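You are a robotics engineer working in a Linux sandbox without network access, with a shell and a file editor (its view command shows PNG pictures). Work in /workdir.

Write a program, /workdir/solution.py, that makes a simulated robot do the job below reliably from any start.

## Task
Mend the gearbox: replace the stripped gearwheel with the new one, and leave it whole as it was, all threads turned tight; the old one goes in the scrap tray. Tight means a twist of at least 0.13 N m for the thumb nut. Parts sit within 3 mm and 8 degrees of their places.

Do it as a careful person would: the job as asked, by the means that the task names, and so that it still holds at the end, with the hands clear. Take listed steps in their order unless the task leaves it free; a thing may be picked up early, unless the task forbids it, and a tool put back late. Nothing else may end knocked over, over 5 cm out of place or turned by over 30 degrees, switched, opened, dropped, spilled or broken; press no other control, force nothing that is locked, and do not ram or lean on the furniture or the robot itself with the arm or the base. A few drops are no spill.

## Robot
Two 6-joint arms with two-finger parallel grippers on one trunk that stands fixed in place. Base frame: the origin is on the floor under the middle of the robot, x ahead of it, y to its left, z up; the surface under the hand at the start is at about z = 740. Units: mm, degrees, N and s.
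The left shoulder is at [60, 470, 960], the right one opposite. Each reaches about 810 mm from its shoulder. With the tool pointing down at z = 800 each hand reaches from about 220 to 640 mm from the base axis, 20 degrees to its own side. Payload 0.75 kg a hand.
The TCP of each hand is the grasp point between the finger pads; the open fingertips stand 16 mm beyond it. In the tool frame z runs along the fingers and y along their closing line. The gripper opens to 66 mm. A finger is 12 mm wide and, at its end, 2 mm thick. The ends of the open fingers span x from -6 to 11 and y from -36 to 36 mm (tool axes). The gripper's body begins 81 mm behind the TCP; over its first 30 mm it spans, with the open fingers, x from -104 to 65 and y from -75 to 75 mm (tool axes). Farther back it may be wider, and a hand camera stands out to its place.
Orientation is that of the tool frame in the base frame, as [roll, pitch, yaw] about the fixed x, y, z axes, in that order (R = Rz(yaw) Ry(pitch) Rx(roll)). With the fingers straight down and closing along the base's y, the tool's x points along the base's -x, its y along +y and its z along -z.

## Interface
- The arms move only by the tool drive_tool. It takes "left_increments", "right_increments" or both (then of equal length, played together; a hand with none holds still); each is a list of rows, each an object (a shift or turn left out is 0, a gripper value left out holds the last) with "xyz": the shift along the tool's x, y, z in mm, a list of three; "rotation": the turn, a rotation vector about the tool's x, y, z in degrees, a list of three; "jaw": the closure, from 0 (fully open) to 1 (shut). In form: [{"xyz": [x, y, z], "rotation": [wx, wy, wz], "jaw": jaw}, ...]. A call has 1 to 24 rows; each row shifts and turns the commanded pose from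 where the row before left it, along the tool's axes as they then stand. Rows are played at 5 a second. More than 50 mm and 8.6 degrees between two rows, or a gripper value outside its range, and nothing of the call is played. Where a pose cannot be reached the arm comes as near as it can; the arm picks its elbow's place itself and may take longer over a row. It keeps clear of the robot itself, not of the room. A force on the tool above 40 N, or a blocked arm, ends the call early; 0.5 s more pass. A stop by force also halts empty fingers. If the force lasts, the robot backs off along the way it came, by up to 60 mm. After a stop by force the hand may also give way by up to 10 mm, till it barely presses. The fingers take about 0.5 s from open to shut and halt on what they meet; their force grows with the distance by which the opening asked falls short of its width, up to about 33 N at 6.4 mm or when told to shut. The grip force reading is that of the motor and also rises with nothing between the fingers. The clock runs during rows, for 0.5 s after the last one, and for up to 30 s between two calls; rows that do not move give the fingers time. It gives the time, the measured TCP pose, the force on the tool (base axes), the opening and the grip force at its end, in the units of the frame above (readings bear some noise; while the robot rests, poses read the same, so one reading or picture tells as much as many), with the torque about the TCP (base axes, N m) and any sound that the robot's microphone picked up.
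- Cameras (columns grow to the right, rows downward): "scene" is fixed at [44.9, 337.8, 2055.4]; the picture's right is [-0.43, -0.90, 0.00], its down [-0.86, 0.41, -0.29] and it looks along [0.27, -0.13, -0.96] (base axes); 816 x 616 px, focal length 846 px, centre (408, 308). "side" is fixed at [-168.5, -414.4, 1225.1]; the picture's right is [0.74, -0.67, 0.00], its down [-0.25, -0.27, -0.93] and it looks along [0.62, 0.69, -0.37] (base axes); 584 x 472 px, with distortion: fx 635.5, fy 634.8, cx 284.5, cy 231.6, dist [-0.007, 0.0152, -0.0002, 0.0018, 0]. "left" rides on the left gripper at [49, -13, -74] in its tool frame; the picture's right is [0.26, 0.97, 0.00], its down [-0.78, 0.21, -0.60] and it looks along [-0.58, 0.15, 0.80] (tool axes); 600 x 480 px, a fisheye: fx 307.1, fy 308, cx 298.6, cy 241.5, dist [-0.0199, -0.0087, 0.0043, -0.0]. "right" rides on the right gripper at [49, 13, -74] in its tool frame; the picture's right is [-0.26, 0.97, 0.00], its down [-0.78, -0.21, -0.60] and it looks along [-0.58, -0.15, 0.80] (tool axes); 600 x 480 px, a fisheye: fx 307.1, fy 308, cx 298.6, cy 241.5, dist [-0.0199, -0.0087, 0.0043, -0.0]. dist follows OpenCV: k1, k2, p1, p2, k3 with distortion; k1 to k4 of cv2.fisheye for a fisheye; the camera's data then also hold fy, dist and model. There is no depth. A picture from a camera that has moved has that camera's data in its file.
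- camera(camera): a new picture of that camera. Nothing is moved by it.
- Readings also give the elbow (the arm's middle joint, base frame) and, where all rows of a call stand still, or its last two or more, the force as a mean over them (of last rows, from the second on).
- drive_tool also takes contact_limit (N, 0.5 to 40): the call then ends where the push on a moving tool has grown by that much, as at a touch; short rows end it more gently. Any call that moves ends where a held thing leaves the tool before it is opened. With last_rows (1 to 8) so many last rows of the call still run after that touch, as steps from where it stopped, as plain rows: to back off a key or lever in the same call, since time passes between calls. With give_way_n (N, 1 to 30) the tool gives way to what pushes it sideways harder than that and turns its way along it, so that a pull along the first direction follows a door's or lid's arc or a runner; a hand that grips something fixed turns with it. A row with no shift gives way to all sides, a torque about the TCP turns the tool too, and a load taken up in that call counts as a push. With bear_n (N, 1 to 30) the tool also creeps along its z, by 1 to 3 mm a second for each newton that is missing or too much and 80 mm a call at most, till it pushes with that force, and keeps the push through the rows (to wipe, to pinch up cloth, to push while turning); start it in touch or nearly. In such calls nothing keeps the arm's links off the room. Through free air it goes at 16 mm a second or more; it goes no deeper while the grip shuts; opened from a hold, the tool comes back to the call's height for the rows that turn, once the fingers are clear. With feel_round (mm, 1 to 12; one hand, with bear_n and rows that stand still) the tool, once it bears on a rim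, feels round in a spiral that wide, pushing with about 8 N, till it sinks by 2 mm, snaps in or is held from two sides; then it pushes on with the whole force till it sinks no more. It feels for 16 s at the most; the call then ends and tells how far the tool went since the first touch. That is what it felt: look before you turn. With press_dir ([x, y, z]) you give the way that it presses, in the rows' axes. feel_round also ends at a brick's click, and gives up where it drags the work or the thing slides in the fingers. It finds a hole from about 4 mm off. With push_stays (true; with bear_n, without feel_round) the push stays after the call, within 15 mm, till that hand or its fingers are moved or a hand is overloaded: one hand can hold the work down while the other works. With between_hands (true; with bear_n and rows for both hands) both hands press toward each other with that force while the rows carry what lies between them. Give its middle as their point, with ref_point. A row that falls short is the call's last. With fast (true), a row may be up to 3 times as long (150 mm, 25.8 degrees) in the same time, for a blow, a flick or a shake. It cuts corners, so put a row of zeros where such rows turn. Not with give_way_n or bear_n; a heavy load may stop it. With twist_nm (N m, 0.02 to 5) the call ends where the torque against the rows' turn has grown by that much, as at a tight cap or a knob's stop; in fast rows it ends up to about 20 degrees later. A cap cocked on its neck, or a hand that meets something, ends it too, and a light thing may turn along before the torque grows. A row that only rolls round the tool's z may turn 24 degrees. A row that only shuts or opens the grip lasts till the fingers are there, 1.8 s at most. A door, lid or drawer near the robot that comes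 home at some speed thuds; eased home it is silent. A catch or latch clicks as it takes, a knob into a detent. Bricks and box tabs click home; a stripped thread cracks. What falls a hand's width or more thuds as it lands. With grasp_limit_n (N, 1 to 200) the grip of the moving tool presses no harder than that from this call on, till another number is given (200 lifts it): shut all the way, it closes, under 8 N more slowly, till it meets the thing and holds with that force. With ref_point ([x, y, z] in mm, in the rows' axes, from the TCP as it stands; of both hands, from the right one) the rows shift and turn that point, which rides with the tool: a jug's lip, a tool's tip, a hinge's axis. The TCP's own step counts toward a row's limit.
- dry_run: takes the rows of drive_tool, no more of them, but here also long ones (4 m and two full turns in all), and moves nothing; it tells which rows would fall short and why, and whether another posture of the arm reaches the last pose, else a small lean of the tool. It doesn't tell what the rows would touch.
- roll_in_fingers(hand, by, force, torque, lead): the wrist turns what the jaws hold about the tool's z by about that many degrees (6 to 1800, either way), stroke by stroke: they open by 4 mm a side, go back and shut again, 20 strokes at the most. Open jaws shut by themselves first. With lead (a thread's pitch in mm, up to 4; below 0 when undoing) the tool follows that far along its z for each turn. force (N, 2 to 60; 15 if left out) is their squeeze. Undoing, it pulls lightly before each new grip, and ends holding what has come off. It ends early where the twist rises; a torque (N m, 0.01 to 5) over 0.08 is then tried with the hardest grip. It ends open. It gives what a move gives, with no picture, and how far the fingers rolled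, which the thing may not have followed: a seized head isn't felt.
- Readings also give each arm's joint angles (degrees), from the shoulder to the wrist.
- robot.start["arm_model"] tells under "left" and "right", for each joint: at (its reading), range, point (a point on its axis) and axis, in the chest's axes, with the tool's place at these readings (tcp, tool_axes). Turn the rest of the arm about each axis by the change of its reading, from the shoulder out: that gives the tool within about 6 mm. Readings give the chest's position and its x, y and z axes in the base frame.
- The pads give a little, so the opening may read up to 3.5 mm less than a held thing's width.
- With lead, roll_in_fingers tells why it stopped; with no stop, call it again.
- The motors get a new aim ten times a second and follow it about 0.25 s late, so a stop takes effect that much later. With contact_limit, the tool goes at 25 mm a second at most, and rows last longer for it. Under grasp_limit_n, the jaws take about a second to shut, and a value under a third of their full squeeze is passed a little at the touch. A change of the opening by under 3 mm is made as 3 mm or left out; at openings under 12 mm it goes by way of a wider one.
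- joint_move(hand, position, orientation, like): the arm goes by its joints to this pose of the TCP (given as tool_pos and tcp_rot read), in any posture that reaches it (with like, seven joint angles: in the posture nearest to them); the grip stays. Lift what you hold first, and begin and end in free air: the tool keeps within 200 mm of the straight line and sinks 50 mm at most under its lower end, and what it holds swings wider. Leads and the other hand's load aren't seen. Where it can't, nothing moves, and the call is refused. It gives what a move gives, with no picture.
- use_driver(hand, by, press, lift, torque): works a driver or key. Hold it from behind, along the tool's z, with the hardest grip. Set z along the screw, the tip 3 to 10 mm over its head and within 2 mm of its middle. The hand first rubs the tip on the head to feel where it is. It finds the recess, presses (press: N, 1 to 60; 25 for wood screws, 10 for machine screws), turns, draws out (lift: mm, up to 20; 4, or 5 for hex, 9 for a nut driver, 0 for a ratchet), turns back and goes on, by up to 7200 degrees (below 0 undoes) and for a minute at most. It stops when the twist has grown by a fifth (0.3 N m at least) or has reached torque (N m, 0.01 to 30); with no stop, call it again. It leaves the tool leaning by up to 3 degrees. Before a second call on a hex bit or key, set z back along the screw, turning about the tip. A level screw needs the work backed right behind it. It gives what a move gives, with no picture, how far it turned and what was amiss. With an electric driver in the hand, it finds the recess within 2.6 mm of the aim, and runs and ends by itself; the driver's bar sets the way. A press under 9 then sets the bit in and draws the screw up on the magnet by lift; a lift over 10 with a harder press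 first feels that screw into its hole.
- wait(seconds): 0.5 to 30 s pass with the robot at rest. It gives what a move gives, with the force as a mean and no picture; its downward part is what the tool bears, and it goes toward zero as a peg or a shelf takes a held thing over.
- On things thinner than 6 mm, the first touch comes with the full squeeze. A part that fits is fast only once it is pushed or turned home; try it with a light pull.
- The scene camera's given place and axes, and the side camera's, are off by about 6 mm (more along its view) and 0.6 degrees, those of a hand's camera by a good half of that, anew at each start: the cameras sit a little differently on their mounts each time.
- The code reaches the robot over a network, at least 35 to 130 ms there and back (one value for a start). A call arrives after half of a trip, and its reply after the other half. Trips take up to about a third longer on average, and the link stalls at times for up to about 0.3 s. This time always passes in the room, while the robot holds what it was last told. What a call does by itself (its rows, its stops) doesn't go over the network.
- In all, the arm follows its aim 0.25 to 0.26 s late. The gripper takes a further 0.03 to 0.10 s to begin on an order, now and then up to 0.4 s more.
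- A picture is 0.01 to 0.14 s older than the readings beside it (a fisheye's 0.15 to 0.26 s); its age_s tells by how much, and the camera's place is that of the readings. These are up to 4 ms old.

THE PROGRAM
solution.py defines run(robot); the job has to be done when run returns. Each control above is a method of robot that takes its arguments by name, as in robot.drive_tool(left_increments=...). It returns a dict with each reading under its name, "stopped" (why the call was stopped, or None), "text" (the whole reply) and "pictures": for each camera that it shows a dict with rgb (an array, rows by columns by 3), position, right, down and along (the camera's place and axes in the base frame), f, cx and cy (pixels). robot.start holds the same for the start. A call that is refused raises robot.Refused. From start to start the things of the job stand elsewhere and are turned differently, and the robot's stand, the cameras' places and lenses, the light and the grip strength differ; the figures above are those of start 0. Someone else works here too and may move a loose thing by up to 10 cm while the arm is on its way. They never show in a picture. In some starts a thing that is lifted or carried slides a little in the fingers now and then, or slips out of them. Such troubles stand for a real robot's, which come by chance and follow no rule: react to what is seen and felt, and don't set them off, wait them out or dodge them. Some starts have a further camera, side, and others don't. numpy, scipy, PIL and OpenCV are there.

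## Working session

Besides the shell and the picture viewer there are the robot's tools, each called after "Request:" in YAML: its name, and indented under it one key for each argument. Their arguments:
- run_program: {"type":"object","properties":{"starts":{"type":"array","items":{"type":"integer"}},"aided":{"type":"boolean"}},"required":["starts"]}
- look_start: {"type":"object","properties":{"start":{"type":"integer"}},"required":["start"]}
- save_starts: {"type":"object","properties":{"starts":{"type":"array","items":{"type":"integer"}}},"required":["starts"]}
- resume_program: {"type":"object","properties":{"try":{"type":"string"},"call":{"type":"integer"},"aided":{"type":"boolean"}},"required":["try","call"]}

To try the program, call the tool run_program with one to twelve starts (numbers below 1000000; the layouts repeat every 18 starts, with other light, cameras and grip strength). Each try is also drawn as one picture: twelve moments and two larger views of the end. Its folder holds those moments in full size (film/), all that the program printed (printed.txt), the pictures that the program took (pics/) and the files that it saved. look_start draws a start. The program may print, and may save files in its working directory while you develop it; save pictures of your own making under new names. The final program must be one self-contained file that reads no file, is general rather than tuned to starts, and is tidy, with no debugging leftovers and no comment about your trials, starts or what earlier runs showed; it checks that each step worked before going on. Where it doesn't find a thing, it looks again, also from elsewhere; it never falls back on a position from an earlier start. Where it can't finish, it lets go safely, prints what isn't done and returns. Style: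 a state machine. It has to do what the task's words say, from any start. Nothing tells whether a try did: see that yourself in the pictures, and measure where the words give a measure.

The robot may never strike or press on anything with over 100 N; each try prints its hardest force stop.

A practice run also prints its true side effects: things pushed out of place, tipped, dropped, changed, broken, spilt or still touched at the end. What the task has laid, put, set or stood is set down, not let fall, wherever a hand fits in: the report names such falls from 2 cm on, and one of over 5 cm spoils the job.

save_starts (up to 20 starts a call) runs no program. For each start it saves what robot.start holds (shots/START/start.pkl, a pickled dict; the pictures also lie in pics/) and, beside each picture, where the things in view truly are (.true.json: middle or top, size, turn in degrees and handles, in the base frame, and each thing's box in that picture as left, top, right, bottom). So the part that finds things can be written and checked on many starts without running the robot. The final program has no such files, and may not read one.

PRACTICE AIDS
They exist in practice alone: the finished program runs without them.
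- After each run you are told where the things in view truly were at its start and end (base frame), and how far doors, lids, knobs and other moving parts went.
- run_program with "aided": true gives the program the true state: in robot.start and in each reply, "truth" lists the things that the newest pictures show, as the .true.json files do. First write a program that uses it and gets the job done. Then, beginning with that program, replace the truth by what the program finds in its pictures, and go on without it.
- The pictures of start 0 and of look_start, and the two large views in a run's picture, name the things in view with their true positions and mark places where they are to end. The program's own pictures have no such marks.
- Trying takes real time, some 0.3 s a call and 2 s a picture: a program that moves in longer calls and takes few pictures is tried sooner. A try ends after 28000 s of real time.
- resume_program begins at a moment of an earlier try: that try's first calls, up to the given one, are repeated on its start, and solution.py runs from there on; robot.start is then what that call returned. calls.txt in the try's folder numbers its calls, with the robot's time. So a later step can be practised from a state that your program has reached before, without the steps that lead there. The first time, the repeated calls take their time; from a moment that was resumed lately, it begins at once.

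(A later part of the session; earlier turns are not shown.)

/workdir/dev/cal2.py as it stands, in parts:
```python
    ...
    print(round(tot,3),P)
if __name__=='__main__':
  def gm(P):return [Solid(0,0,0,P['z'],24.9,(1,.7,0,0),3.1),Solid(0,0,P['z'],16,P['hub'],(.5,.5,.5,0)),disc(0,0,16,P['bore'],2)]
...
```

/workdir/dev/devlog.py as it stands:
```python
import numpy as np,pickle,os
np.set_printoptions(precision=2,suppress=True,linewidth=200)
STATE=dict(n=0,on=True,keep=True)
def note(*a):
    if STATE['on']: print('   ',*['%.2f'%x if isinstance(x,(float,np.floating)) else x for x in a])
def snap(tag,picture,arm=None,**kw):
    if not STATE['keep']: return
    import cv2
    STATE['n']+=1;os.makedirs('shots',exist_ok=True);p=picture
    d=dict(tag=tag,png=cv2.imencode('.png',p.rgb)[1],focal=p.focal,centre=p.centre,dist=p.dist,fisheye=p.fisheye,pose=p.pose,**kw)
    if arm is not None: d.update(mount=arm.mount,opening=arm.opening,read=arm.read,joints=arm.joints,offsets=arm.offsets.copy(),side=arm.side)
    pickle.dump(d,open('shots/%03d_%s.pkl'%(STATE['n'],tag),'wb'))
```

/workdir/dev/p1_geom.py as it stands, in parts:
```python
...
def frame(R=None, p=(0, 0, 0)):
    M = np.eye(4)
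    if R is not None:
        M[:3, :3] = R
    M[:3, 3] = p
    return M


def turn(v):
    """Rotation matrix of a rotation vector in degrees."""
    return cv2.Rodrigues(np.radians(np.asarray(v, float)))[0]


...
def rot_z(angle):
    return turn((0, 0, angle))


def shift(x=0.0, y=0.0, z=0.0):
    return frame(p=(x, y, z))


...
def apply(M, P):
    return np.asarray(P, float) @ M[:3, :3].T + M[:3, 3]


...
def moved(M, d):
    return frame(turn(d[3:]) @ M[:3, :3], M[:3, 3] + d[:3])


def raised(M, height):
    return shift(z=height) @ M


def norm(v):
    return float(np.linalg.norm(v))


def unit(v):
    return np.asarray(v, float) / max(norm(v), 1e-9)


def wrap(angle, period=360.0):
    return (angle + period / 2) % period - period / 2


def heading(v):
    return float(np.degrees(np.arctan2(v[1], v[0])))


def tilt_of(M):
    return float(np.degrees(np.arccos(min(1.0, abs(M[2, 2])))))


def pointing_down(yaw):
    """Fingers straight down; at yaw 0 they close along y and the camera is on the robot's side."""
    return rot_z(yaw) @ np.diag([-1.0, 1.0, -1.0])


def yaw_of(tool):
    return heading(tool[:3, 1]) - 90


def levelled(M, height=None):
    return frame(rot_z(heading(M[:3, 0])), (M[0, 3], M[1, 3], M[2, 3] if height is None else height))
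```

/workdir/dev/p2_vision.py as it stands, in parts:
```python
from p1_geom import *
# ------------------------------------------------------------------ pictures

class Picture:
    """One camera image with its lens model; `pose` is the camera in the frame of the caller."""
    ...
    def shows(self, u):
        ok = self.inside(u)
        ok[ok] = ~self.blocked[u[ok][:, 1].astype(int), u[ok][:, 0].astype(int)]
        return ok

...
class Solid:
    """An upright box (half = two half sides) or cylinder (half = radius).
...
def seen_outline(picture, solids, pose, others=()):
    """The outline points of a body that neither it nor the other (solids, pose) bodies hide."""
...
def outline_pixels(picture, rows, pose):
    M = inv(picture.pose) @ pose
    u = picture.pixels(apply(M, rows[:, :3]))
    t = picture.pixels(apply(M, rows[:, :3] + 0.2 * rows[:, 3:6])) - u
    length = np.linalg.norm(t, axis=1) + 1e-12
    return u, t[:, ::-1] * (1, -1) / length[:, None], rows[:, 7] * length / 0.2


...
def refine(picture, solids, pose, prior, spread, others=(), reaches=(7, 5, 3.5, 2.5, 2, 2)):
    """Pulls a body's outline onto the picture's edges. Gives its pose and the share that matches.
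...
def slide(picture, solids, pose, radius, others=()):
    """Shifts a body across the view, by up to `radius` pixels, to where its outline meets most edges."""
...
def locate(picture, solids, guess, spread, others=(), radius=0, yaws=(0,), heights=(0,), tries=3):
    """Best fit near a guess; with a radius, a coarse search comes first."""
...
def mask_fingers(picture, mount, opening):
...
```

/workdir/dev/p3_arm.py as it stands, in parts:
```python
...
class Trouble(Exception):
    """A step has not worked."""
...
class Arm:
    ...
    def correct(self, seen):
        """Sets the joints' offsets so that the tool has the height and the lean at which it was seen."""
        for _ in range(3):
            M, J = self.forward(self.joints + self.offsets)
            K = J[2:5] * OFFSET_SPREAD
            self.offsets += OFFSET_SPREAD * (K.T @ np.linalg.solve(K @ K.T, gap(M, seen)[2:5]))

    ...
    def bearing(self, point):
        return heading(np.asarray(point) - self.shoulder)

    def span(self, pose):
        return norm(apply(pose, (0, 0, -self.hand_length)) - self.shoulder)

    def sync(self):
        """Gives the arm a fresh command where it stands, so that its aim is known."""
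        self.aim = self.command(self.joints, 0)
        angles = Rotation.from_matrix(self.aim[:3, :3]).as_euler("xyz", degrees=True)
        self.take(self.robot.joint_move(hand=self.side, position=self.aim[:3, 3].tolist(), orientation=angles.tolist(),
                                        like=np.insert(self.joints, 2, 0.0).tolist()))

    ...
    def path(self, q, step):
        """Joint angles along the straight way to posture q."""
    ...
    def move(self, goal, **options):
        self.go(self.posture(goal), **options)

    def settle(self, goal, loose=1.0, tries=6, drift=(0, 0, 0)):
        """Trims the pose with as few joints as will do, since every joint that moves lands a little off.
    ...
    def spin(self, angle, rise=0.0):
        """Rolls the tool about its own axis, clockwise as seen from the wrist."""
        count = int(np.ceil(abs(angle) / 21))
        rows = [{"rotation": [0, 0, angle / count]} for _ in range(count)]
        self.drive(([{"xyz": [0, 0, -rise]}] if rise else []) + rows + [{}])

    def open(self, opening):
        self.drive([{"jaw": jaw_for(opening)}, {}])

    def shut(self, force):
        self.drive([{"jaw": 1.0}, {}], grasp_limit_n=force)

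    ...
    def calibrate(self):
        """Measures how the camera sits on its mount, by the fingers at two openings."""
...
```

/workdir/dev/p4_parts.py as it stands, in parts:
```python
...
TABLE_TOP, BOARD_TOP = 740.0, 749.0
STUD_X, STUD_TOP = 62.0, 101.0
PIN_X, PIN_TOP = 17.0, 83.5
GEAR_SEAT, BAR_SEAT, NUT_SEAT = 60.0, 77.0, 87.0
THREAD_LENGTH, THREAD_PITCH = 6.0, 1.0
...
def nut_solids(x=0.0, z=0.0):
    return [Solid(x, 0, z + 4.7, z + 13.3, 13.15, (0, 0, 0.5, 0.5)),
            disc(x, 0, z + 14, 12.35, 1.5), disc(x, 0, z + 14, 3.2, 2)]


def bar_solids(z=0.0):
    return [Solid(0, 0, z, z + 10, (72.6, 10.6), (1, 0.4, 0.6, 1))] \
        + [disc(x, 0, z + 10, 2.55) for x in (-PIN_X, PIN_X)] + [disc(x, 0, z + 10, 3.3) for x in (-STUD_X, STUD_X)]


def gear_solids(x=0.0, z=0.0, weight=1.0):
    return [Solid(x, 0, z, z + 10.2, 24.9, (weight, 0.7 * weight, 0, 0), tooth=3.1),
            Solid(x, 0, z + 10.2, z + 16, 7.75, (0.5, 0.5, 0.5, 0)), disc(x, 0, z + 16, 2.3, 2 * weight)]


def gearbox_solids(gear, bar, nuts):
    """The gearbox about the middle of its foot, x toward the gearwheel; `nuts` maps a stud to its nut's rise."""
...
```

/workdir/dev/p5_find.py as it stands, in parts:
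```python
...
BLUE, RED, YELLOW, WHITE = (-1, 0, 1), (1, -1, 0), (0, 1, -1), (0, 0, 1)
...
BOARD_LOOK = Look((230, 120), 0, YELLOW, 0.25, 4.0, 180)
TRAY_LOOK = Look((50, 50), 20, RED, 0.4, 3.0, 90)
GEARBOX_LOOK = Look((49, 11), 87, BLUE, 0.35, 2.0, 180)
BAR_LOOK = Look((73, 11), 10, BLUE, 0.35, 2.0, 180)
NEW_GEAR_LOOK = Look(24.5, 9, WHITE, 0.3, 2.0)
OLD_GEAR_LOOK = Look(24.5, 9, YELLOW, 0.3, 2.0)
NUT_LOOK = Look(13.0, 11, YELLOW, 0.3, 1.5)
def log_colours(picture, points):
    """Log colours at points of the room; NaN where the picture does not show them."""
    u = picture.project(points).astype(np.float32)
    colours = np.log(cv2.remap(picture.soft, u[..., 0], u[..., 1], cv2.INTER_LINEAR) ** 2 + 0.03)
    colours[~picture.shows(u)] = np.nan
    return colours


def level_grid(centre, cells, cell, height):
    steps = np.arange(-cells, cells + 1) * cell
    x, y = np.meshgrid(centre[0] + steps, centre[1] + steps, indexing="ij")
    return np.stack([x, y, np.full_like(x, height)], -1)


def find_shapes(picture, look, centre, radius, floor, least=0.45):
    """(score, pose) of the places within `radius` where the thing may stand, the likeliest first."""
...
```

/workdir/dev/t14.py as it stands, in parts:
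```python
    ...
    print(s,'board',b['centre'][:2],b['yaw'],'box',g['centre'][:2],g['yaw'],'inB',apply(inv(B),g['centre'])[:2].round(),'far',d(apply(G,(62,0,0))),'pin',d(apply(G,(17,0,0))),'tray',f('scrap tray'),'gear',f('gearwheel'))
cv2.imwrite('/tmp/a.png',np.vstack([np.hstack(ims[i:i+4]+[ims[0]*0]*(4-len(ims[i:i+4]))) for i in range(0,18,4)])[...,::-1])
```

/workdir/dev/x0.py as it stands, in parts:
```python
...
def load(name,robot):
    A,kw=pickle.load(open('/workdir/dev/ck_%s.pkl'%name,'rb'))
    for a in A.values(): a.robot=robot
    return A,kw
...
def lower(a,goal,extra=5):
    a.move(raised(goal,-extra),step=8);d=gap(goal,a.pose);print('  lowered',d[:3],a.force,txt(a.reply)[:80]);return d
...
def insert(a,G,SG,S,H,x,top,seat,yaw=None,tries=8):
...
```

```bash
cd /workdir/dev; cat >> p5_find.py <<'E'


def bare_radii(picture, grid, cell):
    """For each point of a level grid, how far around it the surface is plain."""
    colours = log_colours(picture, grid)
    unseen = np.isnan(colours[..., 0])
    usual = np.median(colours[~unseen], axis=0)
    colours[unseen] = usual
    colours = cv2.GaussianBlur(colours, (0, 0), 1.0)
    steep = np.hypot(cv2.Sobel(colours, cv2.CV_32F, 1, 0), cv2.Sobel(colours, cv2.CV_32F, 0, 1)).max(2) / 8 > 0.07
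    odd = (np.ptp(colours - usual, axis=2) > 0.25) | (np.abs((colours - usual).mean(2)) > 0.8)
    plain = np.pad(~(unseen | steep | odd), 1).astype(np.uint8)
    return cv2.distanceTransform(plain, cv2.DIST_L2, 5)[1:-1, 1:-1] * cell
E
cat > p6_hand.py <<'E'
from p5_find import *
# ------------------------------------------------------------------ choosing a pose for the hand

PINCH = np.array([1.0, 0.0, 12.5])  # where the pads take a thing, in tool axes
LEANS = (0, 6, 12, 18, 24, 30)
# Cross sections of a finger: z, then its extent in x and, outward from the gripping face, in y.
FINGER_SECTIONS = np.array([(-81, -30, 21, 8, 42), (-50, -26, 21, 7, 35), (-24, -17, 16, 4, 19), (16, -3, 8, 0, 3)])


def hand_points(opening):
    """Points on the underside of the fingers, the gripper's body and its camera."""
    points = [(x, y, -81) for x in np.linspace(-104, 65, 14) for y in np.linspace(-75, 75, 13)]
    points += [(x, y, -66) for x in (35, 52, 70) for y in (-35, -12, 12, 35)]
    for z in np.arange(16, -81, -6):
        x0, x1, y0, y1 = (np.interp(z, FINGER_SECTIONS[:, 0], column) for column in FINGER_SECTIONS.T[1:])
        points += [(x, side * (opening / 2 + y), z) for x in (x0, (x0 + x1) / 2, x1) for y in (y0, y1) for side in (1, -1)]
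    return np.array(points, float)


def clearance(points, bodies):
    return min([solid.distance(apply(inv(pose), points)).min() for solids, pose in bodies for solid in solids],
               default=np.inf)


def leaning(yaw, lean):
    """The tool leant about its closing line, with the fingers pointing away from the camera's side."""
    return pointing_down(yaw) @ turn((0, -lean, 0))


def grasp_pose(point, yaw, lean):
    R = leaning(yaw, lean)
    return frame(R, np.asarray(point) + (0, 0, 0.1 * abs(lean)) - R @ PINCH)


def view_pose(arm, point, distance, yaw=None):
    """A pose that points at a place from a distance, leaning no more than the reach demands."""
    for lean in range(0, 45, 5):
        outward = rot_z(arm.bearing(point))
        R = outward @ turn((0, -lean, 0)) @ outward.T @ pointing_down(arm.bearing(point) if yaw is None else yaw)
        pose = frame(R, np.asarray(point) - R[:, 2] * distance)
        if arm.span(pose) < EASY_SPAN + 10:
            break
    return pose


def carried_level(in_hand, point, yaw):
    """The tool's pose, at about this yaw, that holds its load level with the load's foot at a point."""
    tool = inv(in_hand)
    return frame(rot_z(yaw - yaw_of(tool)), point) @ tool
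E
cat > p7_job.py <<'E'
from p6_hand import *
from collections import Counter
from enum import Enum, auto
# ------------------------------------------------------------------ the cell: what is where, and handling it

TRAVEL_HEIGHT = BOARD_TOP + 150
EASY_REACH, LEANING_REACH = 548.0, 635.0
# How far a thing may lie from where it is expected: x, y, z in mm and the turns about them in degrees.
FIRST_SIGHT = (10, 10, 8, 4, 4, 5)
SEEN_BEFORE = (3, 3, 2, 1, 1, 2)
JUST_SEEN = (1, 1, 0.4, 0.2, 0.2, 0.6)
LYING = (5, 5, 4, 1.2, 1.2, 5)
IN_FINGERS = (3, 0.7, 3, 2, 2.5, 2)
GOOD_FIT = 0.55
TRAY_SOLIDS = [Solid(0, 0, 0, 22, (50, 50))]
TRAY_FLOOR = 4.0


@dataclass(eq=False)
class Part:
    """A part of the gearbox. It is mounted, in a hand, or lies loose at `pose`."""
    name: str
    solids: list
    look: Look
    width: float
    pinch_height: float
    squeeze: float
    x: float = 0.0
    seat: float = 0.0
    guide_top: float = 0.0
    mounted: bool = True
    rise: float = 0.0
    pose: object = None
    in_hand: object = None
    put_away: bool = False

    @property
    def round(self):
        return np.isscalar(self.look.half)

    @property
    def radius(self):
        return float(np.max(self.look.half))


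def nut(name, x):
    return Part(name, nut_solids(), NUT_LOOK, 25.5, 7.0, 15, x, NUT_SEAT, STUD_TOP)


def gear(name, look, mounted):
    return Part(name, gear_solids(), look, 48.5, 4.5, 25, PIN_X, GEAR_SEAT, PIN_TOP, mounted)


class Cell:
    """The robot's knowledge of the workplace, and its ways of looking at things and moving them."""

    def __init__(self, robot):
        self.robot = robot
        self.left, self.right = Arm(robot, "left"), Arm(robot, "right")
        self.nuts = [nut("left thumb nut", -STUD_X), nut("right thumb nut", STUD_X)]
        self.bar = Part("bearing bar", bar_solids(), BAR_LOOK, 21.3, 4.5, 30, 0.0, BAR_SEAT, STUD_TOP)
        self.old_gear = gear("stripped gearwheel", OLD_GEAR_LOOK, True)
        self.new_gear = gear("new gearwheel", NEW_GEAR_LOOK, False)
        self.parts = self.nuts + [self.bar, self.old_gear, self.new_gear]
        self.board = self.box = self.tray = self.parking = None

    # ---- what stands where

    def gearbox(self, without=None):
        on = [part for part in self.parts if part.mounted and part is not without]
        return gearbox_solids(self.old_gear in on or self.new_gear in on, self.bar in on,
                              {part.x: part.rise for part in self.nuts if part in on})

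    def place_of(self, part):
        return self.box @ shift(part.x, 0, part.seat + part.rise) if part.mounted else part.pose

    def loose(self):
        return [part for part in self.parts if not part.mounted and part.in_hand is None and part.pose is not None]

    def awkwardness(self, arm, pose, opening, part, tray=True):
        """A cost for a pose at which the hand takes or leaves a part: stretch, lean, twist and crowding."""
        points = apply(pose, hand_points(opening))
        bodies = [(self.gearbox(without=part), self.box)] + [(TRAY_SOLIDS, self.tray)] * tray \
            + [(other.solids[:1], other.pose) for other in self.loose() if other is not part and not other.put_away]
        across = self.board[:3, 1] * np.sign(self.board[0, 1])
        beyond_board = ((points - self.board[:3, 3]) @ across).max() - BOARD_LOOK.half[1]
        twisted = abs(wrap(yaw_of(pose) - arm.bearing(pose[:3, 3])))
        return (1.5 * max(0.0, arm.span(pose) - EASY_SPAN) + 0.6 * tilt_of(pose) + 0.03 * twisted + 99 * (twisted > 165)
                + 3 * max(0.0, 10 - clearance(points, bodies)) + 0.3 * max(0.0, beyond_board - 25))

    def yaws_for(self, arm, part, place):
        if part.round:
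            return arm.bearing(place[:3, 3]) + np.arange(-150, 151, 15)
        return heading(place[:3, 0]) + np.array([0, 180])

    def choose_grasp(self, arm, part, place):
        """The cost, yaw and lean of the best grasp of a part at a place."""
        point = apply(place, (0, 0, part.pinch_height))
        choices = []
        for lean in LEANS:
            if choices and min(choices)[0] < 0.6 * lean:
                break
            choices += [(self.awkwardness(arm, grasp_pose(point, yaw, lean), part.width + 16, part), yaw, lean)
                        for yaw in self.yaws_for(arm, part, place)]
        return min(choices)

    def choose_parking(self, part):
        grid, radii = self.parking
        room = radii - part.radius
        for other in self.loose():
            room = np.minimum(room, np.linalg.norm((grid - other.pose[:3, 3])[..., :2], axis=2) - other.radius - part.radius)
        distance = np.linalg.norm((grid - self.box[:3, 3])[..., :2], axis=2)
        reach = np.linalg.norm((grid - self.left.shoulder)[..., :2], axis=2)
        merit = np.minimum(room, 40) - 0.03 * np.abs(distance - 300) - 0.1 * np.abs(reach - np.clip(reach, 280, 440))
        best = np.unravel_index(merit.argmax(), merit.shape)
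        note("parking", grid[best], room[best])
        if room[best] < 10:
            raise Trouble(f"there is no free place for the {part.name}")
        return grid[best]

    # ---- moving

    def travel(self, arm, goal, opening=None):
        """Goes to a pose by way of a height at which the hand and its load clear everything."""
        if norm(gap(arm.pose, goal)[:2]) > 40 or abs(wrap(yaw_of(goal) - yaw_of(arm.pose))) > 30:
            if arm.pose[2, 3] < TRAVEL_HEIGHT - 12:
                arm.move(raised(arm.pose, TRAVEL_HEIGHT - arm.pose[2, 3]))
            if goal[2, 3] < TRAVEL_HEIGHT - 12:
                arm.move(raised(goal, TRAVEL_HEIGHT - goal[2, 3]), opening=opening)
        arm.move(goal, opening=opening)

    def rest(self, arm):
        home = frame(pointing_down(0), (290, arm.shoulder[1], 990))
        if norm(gap(arm.pose, home)[:3]) > 30:
            self.travel(arm, home)

    def make_way(self, arm):
        self.rest(self.right if arm is self.left else self.left)

    # ---- looking

    def scene_pictures(self):
        for camera in ("scene", "side"):
            if camera in self.robot.start["pictures"]:
                yield Picture(self.robot.camera(camera=camera)["pictures"][camera])

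    def pictures_around(self, arm, point, distance):
        """Pictures of a place from above it and then from all around."""
        for x, y in ((0, 0), (0, 100), (0, -100), (-90, 0), (80, 0)):
            self.travel(arm, view_pose(arm, np.asarray(point) + (x, y, 0), distance))
            yield self.picture(arm)

    def picture(self, arm):
        return arm.picture()

    def load_of(self, arm):
        return [(arm.load.solids, arm.pose @ arm.load.in_hand)] if arm.load else []

    def accept_gearbox(self, arm, seen):
        """The gearbox stands level on the board, so what it seems to lack of that is the arm's own error."""
        before = arm.pose
        arm.correct(levelled(seen, BOARD_TOP) @ inv(seen) @ before)
        new = levelled(arm.pose @ inv(before) @ seen, BOARD_TOP)
        note("      fix", gap(before, arm.pose)[2:5], "box", gap(self.box, new)[[0, 1, 5]], "tool", apply(inv(new), arm.pose[:3, 3]))
        self.box = new

    def fix(self, arm, spread=SEEN_BEFORE, radius=10):
        """Takes a close look at the gearbox, and returns the picture."""
        picture = arm.picture()
        seen, score = locate(picture, self.gearbox(), self.box, spread, self.load_of(arm), radius)
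        snap("fix", picture, arm, G=self.box, M=seen, S=self.gearbox(), others=self.load_of(arm))
        note("   score", score)
        if score < GOOD_FIT:
            raise Trouble("the gearbox is not where it was")
        self.accept_gearbox(arm, seen)
        picture.pose = arm.pose @ arm.mount
        return picture

    def gearbox_guesses(self, picture):
        """Ever more poses at which to search: the last one, those of the blue bar, then all around."""
        yield [self.box]
        if self.bar.mounted:
            for _, pose in find_shapes(picture, GEARBOX_LOOK, self.box[:3, 3], 150, BOARD_TOP, 0.6)[:2]:
                yield [pose @ frame(rot_z(180 * (pose[:3, 0] @ self.box[:3, 0] < 0)))]
        yield [shift(x, y) @ self.box @ frame(rot_z(yaw))
               for x in range(-100, 101, 50) for y in range(-100, 101, 50) for yaw in range(-40, 41, 8)]

    def find_gearbox(self, arm):
        self.make_way(arm)
        solids = self.gearbox()
        for picture in self.pictures_around(arm, apply(self.box, (0, 0, 60)), 130):
            others = self.load_of(arm)
            for guesses in self.gearbox_guesses(picture):
                if len(guesses) > 1:
                    slid = sorted((slide(picture, solids, guess, 45, others) for guess in guesses), key=lambda s: -s[0])
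                    guesses = [levelled(pose, BOARD_TOP) for _, pose in slid[:5]]
                seen, score = max((locate(picture, solids, guess, FIRST_SIGHT, others, 50, (-4, 0, 4), (-8, 0, 8))
                                   for guess in guesses), key=lambda fit: fit[1])
                snap("findbox", picture, arm, G=self.box, M=seen, S=solids, others=others)
                note("   find box", score)
                if score > GOOD_FIT + 0.1:
                    self.accept_gearbox(arm, seen)
                    picture.pose = arm.pose @ arm.mount
                    return picture
        raise Trouble("the gearbox cannot be found")

    def floor_at(self, point):
        on_board = (np.abs(apply(inv(self.board), point)[:2]) < BOARD_LOOK.half).all()
        return BOARD_TOP if on_board else TABLE_TOP

    def spot(self, picture, part, radius):
        """The pose of a loose part that a hand's picture shows within `radius` of its last place, or None."""
        centre = part.pose[:3, 3]
        found = [pose for _, pose in find_shapes(picture, part.look, centre, radius, self.floor_at(centre), 0.6)[:6]]
        taken = [self.place_of(other)[:2, 3] for other in self.parts
                 if other is not part and other.look is part.look and other.in_hand is None]
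        for pose in sorted(found, key=lambda pose: norm(pose[:3, 3] - centre)):
            seen, score = locate(picture, part.solids, pose, (5, 5, 8, 1.2, 1.2, 5), (), 8, (0,), (-9, 0, 9))
            snap("spot", picture, None, G=pose, M=seen, S=part.solids)
            note("   spot", part.name, score, gap(part.pose, seen))
            if score > GOOD_FIT and not any(norm(seen[:2, 3] - xy) < 16 for xy in taken):
                return seen
        return None

    def find_part(self, arm, part):
        """Finds a loose part near its last place or, failing that, wherever the fixed cameras show its like."""
        self.make_way(arm)
        for picture in self.pictures_around(arm, part.pose[:3, 3], 165):
            seen = self.spot(picture, part, 220)
            if seen is not None:
                part.pose = seen
                return
        self.rest(arm)
        last = part.pose
        for overview in list(self.scene_pictures()):
            for _, part.pose in find_shapes(overview, part.look, self.board[:3, 3], 500, TABLE_TOP, 0.7)[:4]:
                if arm.reach(part.pose[:3, 3]) < 700:
                    seen = self.spot(next(self.pictures_around(arm, part.pose[:3, 3], 165)), part, 60)
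                    if seen is not None:
                        part.pose = seen
                        return
        part.pose = last
        raise Trouble(f"the {part.name} cannot be found")

    def look_closer(self, arm, part):
        if part.mounted:
            self.fix(arm)
            return
        picture = arm.picture()
        seen, score = locate(picture, part.solids, part.pose, LYING, (), 20, (0,), (-3, 0, 3))
        snap("closer", picture, arm, G=part.pose, M=seen, S=part.solids)
        note("   closer", score, gap(part.pose, seen))
        if score < GOOD_FIT - 0.1:
            raise Trouble(f"the {part.name} is not where it was")
        part.pose = seen

    def check_hold(self, arm, picture=None):
        """Sees how the load sits in the fingers."""
        part = arm.load
        if arm.opening < part.width - 5:
            raise Trouble(f"the {part.name} has slipped out")
        picture = picture or arm.picture()
        seen, score = locate(picture, part.solids, arm.pose @ part.in_hand, IN_FINGERS, (), 14, (0,), (-4, 0, 4))
        snap("held", picture, arm, G=arm.pose @ part.in_hand, M=seen, S=part.solids)
        note("   held", score, "chg", gap(part.in_hand, inv(arm.pose) @ seen), "at", (inv(arm.pose) @ seen)[:3, 3], arm.opening)
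        if score < GOOD_FIT - 0.1:
            raise Trouble(f"the {part.name} sits askew in the fingers")
        part.in_hand = inv(arm.pose) @ seen

    def height_on_gearbox(self, picture, part, spread=3.0):
        """How far above its seat a part is seen, and how well it is seen."""
        body = [(self.gearbox(without=part), self.box)]
        seat = self.box @ shift(part.x, 0, part.seat)
        fits = [refine(picture, part.solids, raised(seat, part.rise + dz), raised(seat, part.rise),
                       (0.3, 0.3, spread, 0.5, 0.5, 0.3), body, (4, 3, 2, 2)) for dz in spread * np.arange(-1, 1.1, 0.5)]
        seen, score = max(fits, key=lambda fit: fit[1])
        note("   height", part.name, seen[2, 3] - seat[2, 3], score)
        return seen[2, 3] - seat[2, 3], score

    # ---- taking and leaving

    def close_on(self, arm, part, yaw, lean, squeeze):
        """Comes down on a part in steps, each with a fresh look, and shuts the fingers on it."""
        def grasp():
            place = self.place_of(part)
            along = yaw if part.round else yaw + wrap(heading(place[:3, 0]) - yaw, 180)
            return grasp_pose(apply(place, (0, 0, part.pinch_height)), along, lean)

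        for height in (55, 18):
            self.travel(arm, raised(grasp(), height), opening=min(FULL_OPENING, part.width + 18))
            self.look_closer(arm, part)
        arm.move(grasp(), step=8)
        arm.settle(grasp(), loose=1.5)
        note("   grasp", part.name, yaw, lean, gap(grasp(), arm.pose))
        arm.shut(squeeze)
        if abs(arm.opening - part.width) > 4:
            raise Trouble(f"the fingers have missed the {part.name}")

    def lift(self, arm, part):
        """Draws a gripped part straight up, off its pins if it is on any, and sees that it has come along."""
        start, height = arm.pose, (part.guide_top - part.seat - part.rise if part.mounted else 0) + 12
        part.pose = self.place_of(part)
        arm.load, part.in_hand, part.mounted, part.put_away = part, inv(start) @ part.pose, False, False
        arm.move(raised(start, height), step=4, learn=False)
        arm.move(raised(start, height + 15))
        self.check_hold(arm)

    def pick_up(self, arm, part):
        if arm.load is part:
            return
        if part.mounted:
            self.find_gearbox(arm)
        else:
            self.find_part(arm, part)
        cost, yaw, lean = self.choose_grasp(arm, part, self.place_of(part))
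        note("   grasp cost", cost)
        self.close_on(arm, part, yaw, lean, part.squeeze)
        self.lift(arm, part)

    def let_go(self, arm, part, spare=12):
        start = arm.pose
        arm.open(part.width + spare)
        arm.load = part.in_hand = None
        arm.move(raised(start, 35), step=12)

    def set_down(self, arm, part, point, tray=True):
        """Lowers the load till it stands at a point, and lets go of it."""
        def pose_for(yaw, lean):
            tool = carried_level(part.in_hand, point, yaw)
            return frame(turn(-lean * tool[:3, 1]), point + (0, 0, 0.012 * lean * part.radius)) @ shift(*-point) @ tool

        spare = 12 if tray else 8
        _, yaw, lean = min((self.awkwardness(arm, pose_for(yaw, lean), part.width + spare, part, tray) + lean, yaw, lean)
                           for yaw in arm.bearing(point) + np.arange(-90, 91, 15) for lean in LEANS[:5])
        self.travel(arm, raised(pose_for(yaw, lean), 35))
        self.check_hold(arm)
        goal = pose_for(yaw, lean)
        arm.move(raised(goal, -5), step=5, learn=False)
        note("   set down", part.name, yaw, lean, gap(goal, arm.pose))
        if gap(goal, arm.pose)[2] > 8:
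            raise Trouble(f"the {part.name} has not come down to the surface")
        part.pose = levelled(arm.pose @ part.in_hand, point[2])
        self.let_go(arm, part, spare)

    def park(self, arm, part):
        self.pick_up(arm, part)
        self.set_down(arm, part, self.choose_parking(part))

    def slide_gearbox(self, target):
        """Takes the gearbox by its bar and shifts it with most of its weight borne, lest the board come along."""
        arm, bar = self.left, self.bar
        self.find_gearbox(arm)
        farther = max(self.box, target, key=lambda pose: arm.reach(pose[:3, 3]))
        here, self.box = self.box, farther
        _, yaw, lean = self.choose_grasp(arm, bar, self.place_of(bar))
        self.box = here
        self.close_on(arm, bar, yaw + heading(here[:3, 0]) - heading(farther[:3, 0]), lean, 200)
        hold = inv(self.box) @ arm.pose
        try:
            for pose, step in ((self.box, 3), (target, 6)):
                arm.move(raised(pose @ hold, 8 * (arm.reach(pose[:3, 3]) / 470) ** 2), step=step, learn=False)
                note("   slid", gap(pose @ hold, arm.pose))
            arm.move(raised(target @ hold, -1), step=3, learn=False)
        finally:
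            self.box = levelled(arm.pose @ inv(hold), BOARD_TOP)
        self.let_go(arm, bar, 20)
        self.find_gearbox(arm)

    def mount(self, arm, part):
        """Finds the tips of the pins with the part in the hand, slides it down on them and lets go."""
        tip = apply(self.box, (part.x, 0, part.guide_top))
        seat = self.box @ shift(part.x, 0, part.seat)
        _, yaw = min((self.awkwardness(arm, carried_level(part.in_hand, seat[:3, 3], yaw), part.width + 10, part), yaw)
                     for yaw in self.yaws_for(arm, part, seat))

        def holding(height, aside=(0, 0, 0)):
            point = apply(self.box, (part.x, 0, height)) + aside
            if part.round:
                return carried_level(part.in_hand, point, yaw)
            poses = [frame(self.box[:3, :3] @ rot_z(end), point) @ inv(part.in_hand) for end in (0, 180)]
            return min(poses, key=lambda pose: abs(wrap(yaw_of(pose) - yaw)))

        def above_tip():
            return apply(inv(self.box) @ arm.pose, part.in_hand[:3, 3]) - (part.x, 0, part.guide_top)

        beside = pointing_down(yaw) @ (0, 24, 0) * (not part.round)
        self.travel(arm, holding(STUD_TOP + 30, beside))
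        self.check_hold(arm, self.fix(arm, FIRST_SIGHT, 40))
        for attempt in range(10):
            arm.move(holding(part.guide_top + 5, beside))
            self.check_hold(arm, self.fix(arm))
            search = rot_z(137.5 * attempt) @ (0.35 * np.sqrt(max(0, attempt - 2)), 0, 0)
            drift = arm.drift(tip)
            arm.move(holding(part.guide_top, 4 * drift + search), step=10)
            ok = arm.settle(holding(part.guide_top, 3.5 * drift + search), loose=0.7, tries=8, drift=drift)
            b = above_tip()
            arm.dip(above_tip()[2] + 5)
            self.check_hold(arm)
            note("PROBE", attempt, ok, b, above_tip())
            if above_tip()[2] < -2.4:
                break
            arm.move(holding(part.guide_top + 5), step=5, learn=False)
        else:
            raise Trouble(f"the {part.name} does not find its place")
        part.rise = THREAD_LENGTH if part in self.nuts else 0.0
        arm.move(holding(part.seat + part.rise - 2), step=3, learn=False)
        self.check_hold(arm)
        note("   seated", above_tip() + (0, 0, part.guide_top - part.seat - part.rise))
        if above_tip()[2] + part.guide_top > part.seat + part.rise + 4:
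            raise Trouble(f"the {part.name} sticks above its seat")
        part.mounted = True
        self.let_go(arm, part, 10)
        self.height_on_gearbox(self.fix(arm), part)
E
cat > p8_states.py <<'E'
from p7_job import *
# ------------------------------------------------------------------ the job

STROKE = 330.0
TIGHT = 0.28  # N m as read; the wrist's friction takes up to 0.1 of it
TRIES = 5


class State(Enum):
    GET_READY = "getting ready"
    SURVEY = "finding the gearbox, the new gearwheel and the scrap tray"
    DRAW_NEAR = "drawing the gearbox within reach"
    REMOVE_NUTS = "taking the thumb nuts off"
    REMOVE_BAR = "taking the bearing bar off"
    SCRAP_GEAR = "putting the stripped gearwheel in the scrap tray"
    FIT_GEAR = "fitting the new gearwheel"
    FIT_BAR = "fitting the bearing bar"
    FIT_NUTS = "screwing the thumb nuts tight"
    PUT_BACK = "putting the gearbox back"
    INSPECT = "checking the mended gearbox"
    DONE = "done"


class Job(Cell):
    """The state machine. Each state returns the next one, or raises Trouble and is entered again."""

    def __init__(self, robot):
        super().__init__(robot)
        self.state = State.GET_READY
        self.troubles = Counter()
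        self.home = None
        self.tight = set()

    def run(self):
        while self.state is not State.DONE:
            self.checkpoint()  # dev
            try:
                self.state = getattr(self, self.state.name.lower())()
            except (Trouble, self.robot.Refused) as trouble:
                print(f"While {self.state.value}: {trouble}.")
                self.troubles[self.state] += 1
                self.recover()
                if self.troubles[self.state] >= TRIES:
                    return self.give_up()
        print("The gearbox is mended.")

    # ---- states

    def get_ready(self):
        for arm in (self.left, self.right):
            arm.sync()
            self.rest(arm)
            arm.calibrate()
        return State.SURVEY

    def survey(self):
        arm = self.left
        for picture in self.overviews():
            self.board = self.best(self.board, picture, BOARD_LOOK, (420, 0), 400, 0.55)
            if self.board is not None:
                centre = self.board[:3, 3]
                self.box = self.best(self.box, picture, GEARBOX_LOOK, centre, 220, 0.8)
                self.tray = self.best(self.tray, picture, TRAY_LOOK, centre, 380, 0.7)
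                self.new_gear.pose = self.best(self.new_gear.pose, picture, NEW_GEAR_LOOK, centre, 380, 0.85)
            if all(pose is not None for pose in (self.box, self.tray, self.new_gear.pose)):
                break
        else:
            raise Trouble("not everything is in sight")
        rough = self.box
        picture = self.find_gearbox(arm)
        error = shift(*gap(rough, self.box)[:2])
        if norm(error[:3, 3]) < 40:
            self.board, self.tray, self.new_gear.pose = error @ self.board, error @ self.tray, error @ self.new_gear.pose
        ring = [(PIN_X + 20 * np.cos(a), side * 20 * np.sin(a), 70) for a in np.radians(range(50, 131, 10)) for side in (1, -1)]
        ochre = [np.nansum(log_colours(picture, apply(self.box @ frame(rot_z(end)), [ring])) @ YELLOW) for end in (0, 180)]
        note("ochre", ochre)
        self.box = self.box @ frame(rot_z(180 * np.argmax(ochre)))
        grid = level_grid((390, arm.shoulder[1] - 20), 36, 4.0, TABLE_TOP)
        self.travel(arm, frame(pointing_down(0), (380, arm.shoulder[1] - 20, 1020)), opening=FULL_OPENING)
        picture = arm.picture()
        snap("parking", picture, arm)
        self.parking = grid, bare_radii(picture, grid, 4.0)
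        return State.DRAW_NEAR

    def draw_near(self):
        gear = self.new_gear
        target = self.working_place()
        note("work place", gap(self.box, target)[[0, 1, 5]])
        here, self.box = self.box, target
        cost, _, lean = self.choose_grasp(self.left, gear, gear.pose)
        self.box = here
        if self.left.load or lean or cost > 20 or self.swept_clearance(target, gear.pose[None, :3, 3]) < gear.radius + 12:
            self.park(self.left, gear)
        if norm(gap(self.box, target)) > 8:
            if self.home is None:
                self.home = self.box
            self.slide_gearbox(target)
            if self.overreach(self.box) > 12:
                raise Trouble("the gearbox is still out of reach")
        return State.REMOVE_NUTS

    def remove_nuts(self):
        for part in self.nuts:
            if part.mounted:
                self.unscrew(part)
            if not part.put_away:
                self.park(self.left, part)
                part.put_away = True
        return State.REMOVE_BAR

    def remove_bar(self):
        self.park(self.left, self.bar)
        return State.SCRAP_GEAR

    def scrap_gear(self):
        gear = self.old_gear
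        arm = next((arm for arm in (self.left, self.right) if arm.load), None) or self.scrap_arm(self.place_of(gear))
        self.pick_up(arm, gear)
        self.find_tray(arm)
        centre = apply(self.tray, (0, 0, TRAY_FLOOR))
        nearer = np.clip(arm.reach(centre) - 600, 0, 10) * unit((arm.shoulder - centre) * (1, 1, 0))
        self.set_down(arm, gear, centre + nearer, tray=False)
        gear.put_away = True
        return State.FIT_GEAR

    def fit_gear(self):
        self.fit(self.new_gear)
        return State.FIT_BAR

    def fit_bar(self):
        self.fit(self.bar)
        return State.FIT_NUTS

    def fit_nuts(self):
        for part in reversed(self.nuts):
            if part not in self.tight:
                self.fit(part)
                self.screw_down(part)
                self.tight.add(part)
        return State.PUT_BACK

    def put_back(self):
        if self.home is not None:
            self.slide_gearbox(self.home)
        return State.INSPECT

    def inspect(self):
        picture = self.find_gearbox(self.left)
        for part in self.nuts + [self.bar]:
            self.height_on_gearbox(picture, part)
        self.rest(self.left)
        return State.DONE

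    # ---- the survey

    def overviews(self):
        for arm in (self.left, self.right):
            self.rest(arm)
        for picture in self.scene_pictures():
            snap("scene", picture)
            yield picture
        for arm in (self.left, self.right):
            self.make_way(arm)
            centre = (400, 0) if self.board is None else self.board[:2, 3]
            yield from self.pictures_around(arm, (centre[0], centre[1] + 0.2 * arm.shoulder[1], BOARD_TOP), 260)

    @staticmethod
    def best(known, picture, look, centre, radius, least):
        if known is not None:
            return known
        found = find_shapes(picture, look, np.asarray(centre, float), radius, BOARD_TOP, least)
        note("   survey", look.half, [(round(s, 2), M[:2, 3]) for s, M in found[:2]])
        return found[0][1] if found else None

    def find_tray(self, arm):
        for picture in self.pictures_around(arm, self.tray[:3, 3], 190):
            snap("tray", picture, arm)
            found = self.best(None, picture, TRAY_LOOK, self.tray[:3, 3], 200, 0.6)
            if found is not None:
                self.tray = found
                return
        raise Trouble("the scrap tray cannot be found")

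    # ---- the place to work at

    def scrap_arm(self, place):
        return min(self.left, self.right, key=lambda arm: max(arm.reach(place[:3, 3]), arm.reach(self.tray[:3, 3])))

    def overreach(self, box):
        """By how much a gearbox at this pose lies too far from the arms that are to work on it."""
        pin = box @ shift(PIN_X)
        return max(0.0, max(self.left.reach(apply(box, (x, 0, 0))) for x in (-STUD_X, STUD_X)) - EASY_REACH) \
            + 0.5 * max(0.0, self.scrap_arm(pin).reach(pin[:3, 3]) - LEANING_REACH)

    def swept_clearance(self, target, points):
        foot, way = gearbox_solids(False, False, {})[:1], gap(self.box, target)
        return clearance(points * (1, 1, 0), [(foot, moved(self.box, way * t)) for t in (0.25, 0.5, 0.75, 1)])

    def working_place(self):
        """The nearest pose on the board at which the gearbox is within easy reach."""
        if self.overreach(self.box) < 6:
            return self.box
        corners = [(x, y, 0) for x in (-78, 78) for y in (-36, 36)]
        tray = apply(self.tray, TRAY_SOLIDS[0].rim[::4, :3])
        places = []
        for x, y, yaw in itertools.product(range(-160, 161, 10), range(-160, 161, 10), range(-30, 31, 10)):
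            pose = moved(self.box, np.array((x, y, 0, 0, 0, yaw), float))
            if (np.abs(apply(inv(self.board) @ pose, corners)[:, :2]) < np.array(BOARD_LOOK.half) - 6).all():
                places.append((np.hypot(x, y) + abs(yaw) + 8 * self.overreach(pose), pose))
        places.sort(key=lambda place: place[0])
        return next((pose for _, pose in places if self.swept_clearance(pose, tray) > 10), self.box)

    # ---- fitting parts

    def fit(self, part):
        if not part.mounted:
            self.pick_up(self.left, part)
            self.mount(self.left, part)

    def grip_nut(self, part, twist, squeeze):
        """Grips a nut on its stud, on the wrist's axis and with the wrist turned by `twist` from its middle."""
        arm = self.left

        def grasp():
            top = apply(self.place_of(part), (0, 0, part.pinch_height + PINCH[2]))
            return frame(pointing_down(arm.bearing(top) + twist), top)

        turn_back = wrap(yaw_of(arm.pose) - arm.bearing(arm.pose[:3, 3])) - twist
        if norm(gap(arm.pose, grasp())[:3]) > 8:
            self.find_gearbox(arm)
            self.travel(arm, raised(grasp(), 25), opening=42)
            self.fix(arm)
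            arm.move(grasp(), step=8)
        else:
            arm.open(42)
            arm.spin(turn_back)
        height, score = self.height_on_gearbox(self.fix(arm), part, 1.5)
        arm.settle(grasp(), loose=1.3, tries=4)
        arm.shut(squeeze)
        if abs(arm.opening - part.width) > 3:
            raise Trouble(f"the fingers have missed the {part.name}")

    def unscrew(self, part):
        arm = self.left
        while part.rise < THREAD_LENGTH + 0.35:
            self.grip_nut(part, -STROKE / 2, 30 if part.rise == 0 else part.squeeze)
            arm.spin(-STROKE, THREAD_PITCH * STROKE / 360)
            part.rise += THREAD_PITCH * STROKE / 360
            note("   undone", part.rise, arm.torque)
        part.rise = THREAD_LENGTH
        self.lift(arm, part)

    def screw_down(self, part):
        """Runs a nut down with a grip so light that it slips at the end, then tightens it by the torque."""
        arm = self.left
        for _ in range(10):
            self.grip_nut(part, STROKE / 2, 8)
            for third in range(3):
                arm.spin(STROKE / 3, -THREAD_PITCH * (3 if third == 0 and part.rise > 5 else 0.3))
                part.rise = max(0.0, part.rise - THREAD_PITCH * STROKE / 3 / 360)
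                note("   run", part.rise, arm.torque, arm.opening)
                if arm.torque > 0.12 and part.rise < 1.5:
                    break
            else:
                continue
            break
        part.rise = 0.0
        self.grip_nut(part, 60, 30)
        readings = [0.0]
        while np.mean(readings[-2:]) < TIGHT:
            if len(readings) > 40:
                raise Trouble(f"the {part.name} does not get tight")
            arm.spin(3)
            readings.append(arm.torque)
        note("   tight", np.array(readings))
        self.let_go(arm, part, 16)

    # ---- troubles

    def recover(self):
        raise SystemExit("dev stop")

    def give_up(self):
        pass


def run(robot):
    Job(robot).run()
E
cat > dev.py <<'E'
from p8_states import *
import devlog,pickle,os,time,glob
class Rob:
    def __init__(s,r,n=0): s.r=r;s.n=n;s.start=r.start;s.Refused=r.Refused;s.clock=0
    def __getattr__(s,k):
        f=getattr(s.r,k)
        def g(**kw):
            s.n+=1;x=f(**kw);s.clock=x.get('clock',s.clock)
            t=[l for l in x['text'].split('\n') if 'sound' in l.lower() or 'heard' in l.lower()]
            if t or x.get('stopped'): print('  !!',s.n,s.clock,x.get('stopped'),t)
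            return x
        return g
def truth(job,*names):
    T=job.robot.camera(camera='scene').get('truth',[])
    print('  TRUE',[(t['name'],t['centre'],t['yaw'],t['tilt']) for t in T if t['name'] in names])
def checkpoint(job,tag=None):
    r=job.robot;tag=tag or job.state.name
    print('==',tag,'call',r.n,'clock',r.clock)
    job.robot=job.left.robot=job.right.robot=None
    pickle.dump((job,r.n,[k for k in r.start['pictures']]),open('ck_%04d_%s.pkl'%(r.n,tag),'wb'))
    job.robot=job.left.robot=job.right.robot=r
    if job.state.name in STOP: raise SystemExit('stop')
Job.checkpoint=checkpoint
STOP=[]
def start(robot,stop=()):
    STOP[:]=stop
    job=Job(Rob(robot))
    try: job.run()
    except SystemExit as e: print('EXIT',e)
def restore(robot,run,call):
    job,n,cams=pickle.load(open(glob.glob('/workdir/runs/%s*/ck_%04d_*.pkl'%(run,call))[0],'rb'))
    r=Rob(robot,n);r.start=dict(robot.start,pictures=dict.fromkeys(cams));job.robot=job.left.robot=job.right.robot=r
    return job
def resume(robot,run,call,stop=()):
    STOP[:]=stop
    try: restore(robot,run,call).run()
    except SystemExit as e: print('EXIT',e)
E
cat > view.py <<'E'
from p8_states import *
import glob,sys,pickle
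def shot(f):
    d=pickle.load(open(f,'rb'))
    p=Picture(dict(rgb=cv2.imdecode(d['png'],1),f=d['focal'][0],fy=d['focal'][1],cx=d['centre'][0],cy=d['centre'][1],model='fisheye' if d['fisheye'] else '',dist=d['dist'],right=d['pose'][:3,0],down=d['pose'][:3,1],along=d['pose'][:3,2],position=d['pose'][:3,3]))
    if 'mount' in d: mask_fingers(p,d['mount'],d['opening'])
    return p,d
def zoom(p,bodies=(),box=None,w=480,label=''):
    box=box or (0,0,p.width,p.height);k=w/(box[2]-box[0])
    im=cv2.resize(p.rgb[box[1]:box[3],box[0]:box[2]],None,fx=k,fy=k,interpolation=cv2.INTER_CUBIC)
    for i,(S,M) in enumerate(bodies):
        rows=seen_outline(p,S,M,[b for j,b in enumerate(bodies) if j!=i]);u=outline_pixels(p,rows,M)[0]
        for x in u[p.shows(u)]: cv2.circle(im,tuple(np.round(((x-box[:2]+.5)*k-.5)*8).astype(int)),5,[(0,255,0),(255,0,255),(0,255,255)][i%3],-1,cv2.LINE_AA,3)
    cv2.putText(im,label,(4,16),0,.5,(255,255,255),1);return im
def sheet(ims,n=3,f='/tmp/a.png'):
    h=max(i.shape[0] for i in ims);ims=[np.pad(i,((0,h-i.shape[0]),(0,0),(0,0))) for i in ims];n=min(n,len(ims))
    ims=ims+[ims[0]*0]*(-len(ims)%n)
    cv2.imwrite(f,np.vstack([np.hstack(ims[i:i+n]) for i in range(0,len(ims),n)])[...,::-1])
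def files(run): return sorted(glob.glob('/workdir/runs/%s/shots/*.pkl'%(run if '_' in run else run+'*')))
if __name__=='__main__':
    fs=files(sys.argv[1])
    if len(sys.argv)<3:print(' '.join(f.split('/')[-1][:-4] for f in fs))
    else:
        box=eval(sys.argv[3]) if len(sys.argv)>3 else None;ims=[]
        for i in eval(sys.argv[2]):
            f=fs[i-1 if i>0 else i];p,d=shot(f)
            ims.append(zoom(p,[(d['S'],d['M'])]+list(d.get('others',[])) if 'M' in d else (),box,label=f.split('/')[-1][:-4]))
        sheet(ims)
E
cat > ../solution.py <<'E'
import sys;sys.path.insert(0,'/workdir/dev')
import dev
def run(robot): dev.start(robot)
E
python -c "import dev"
```

```text
(no output)
```

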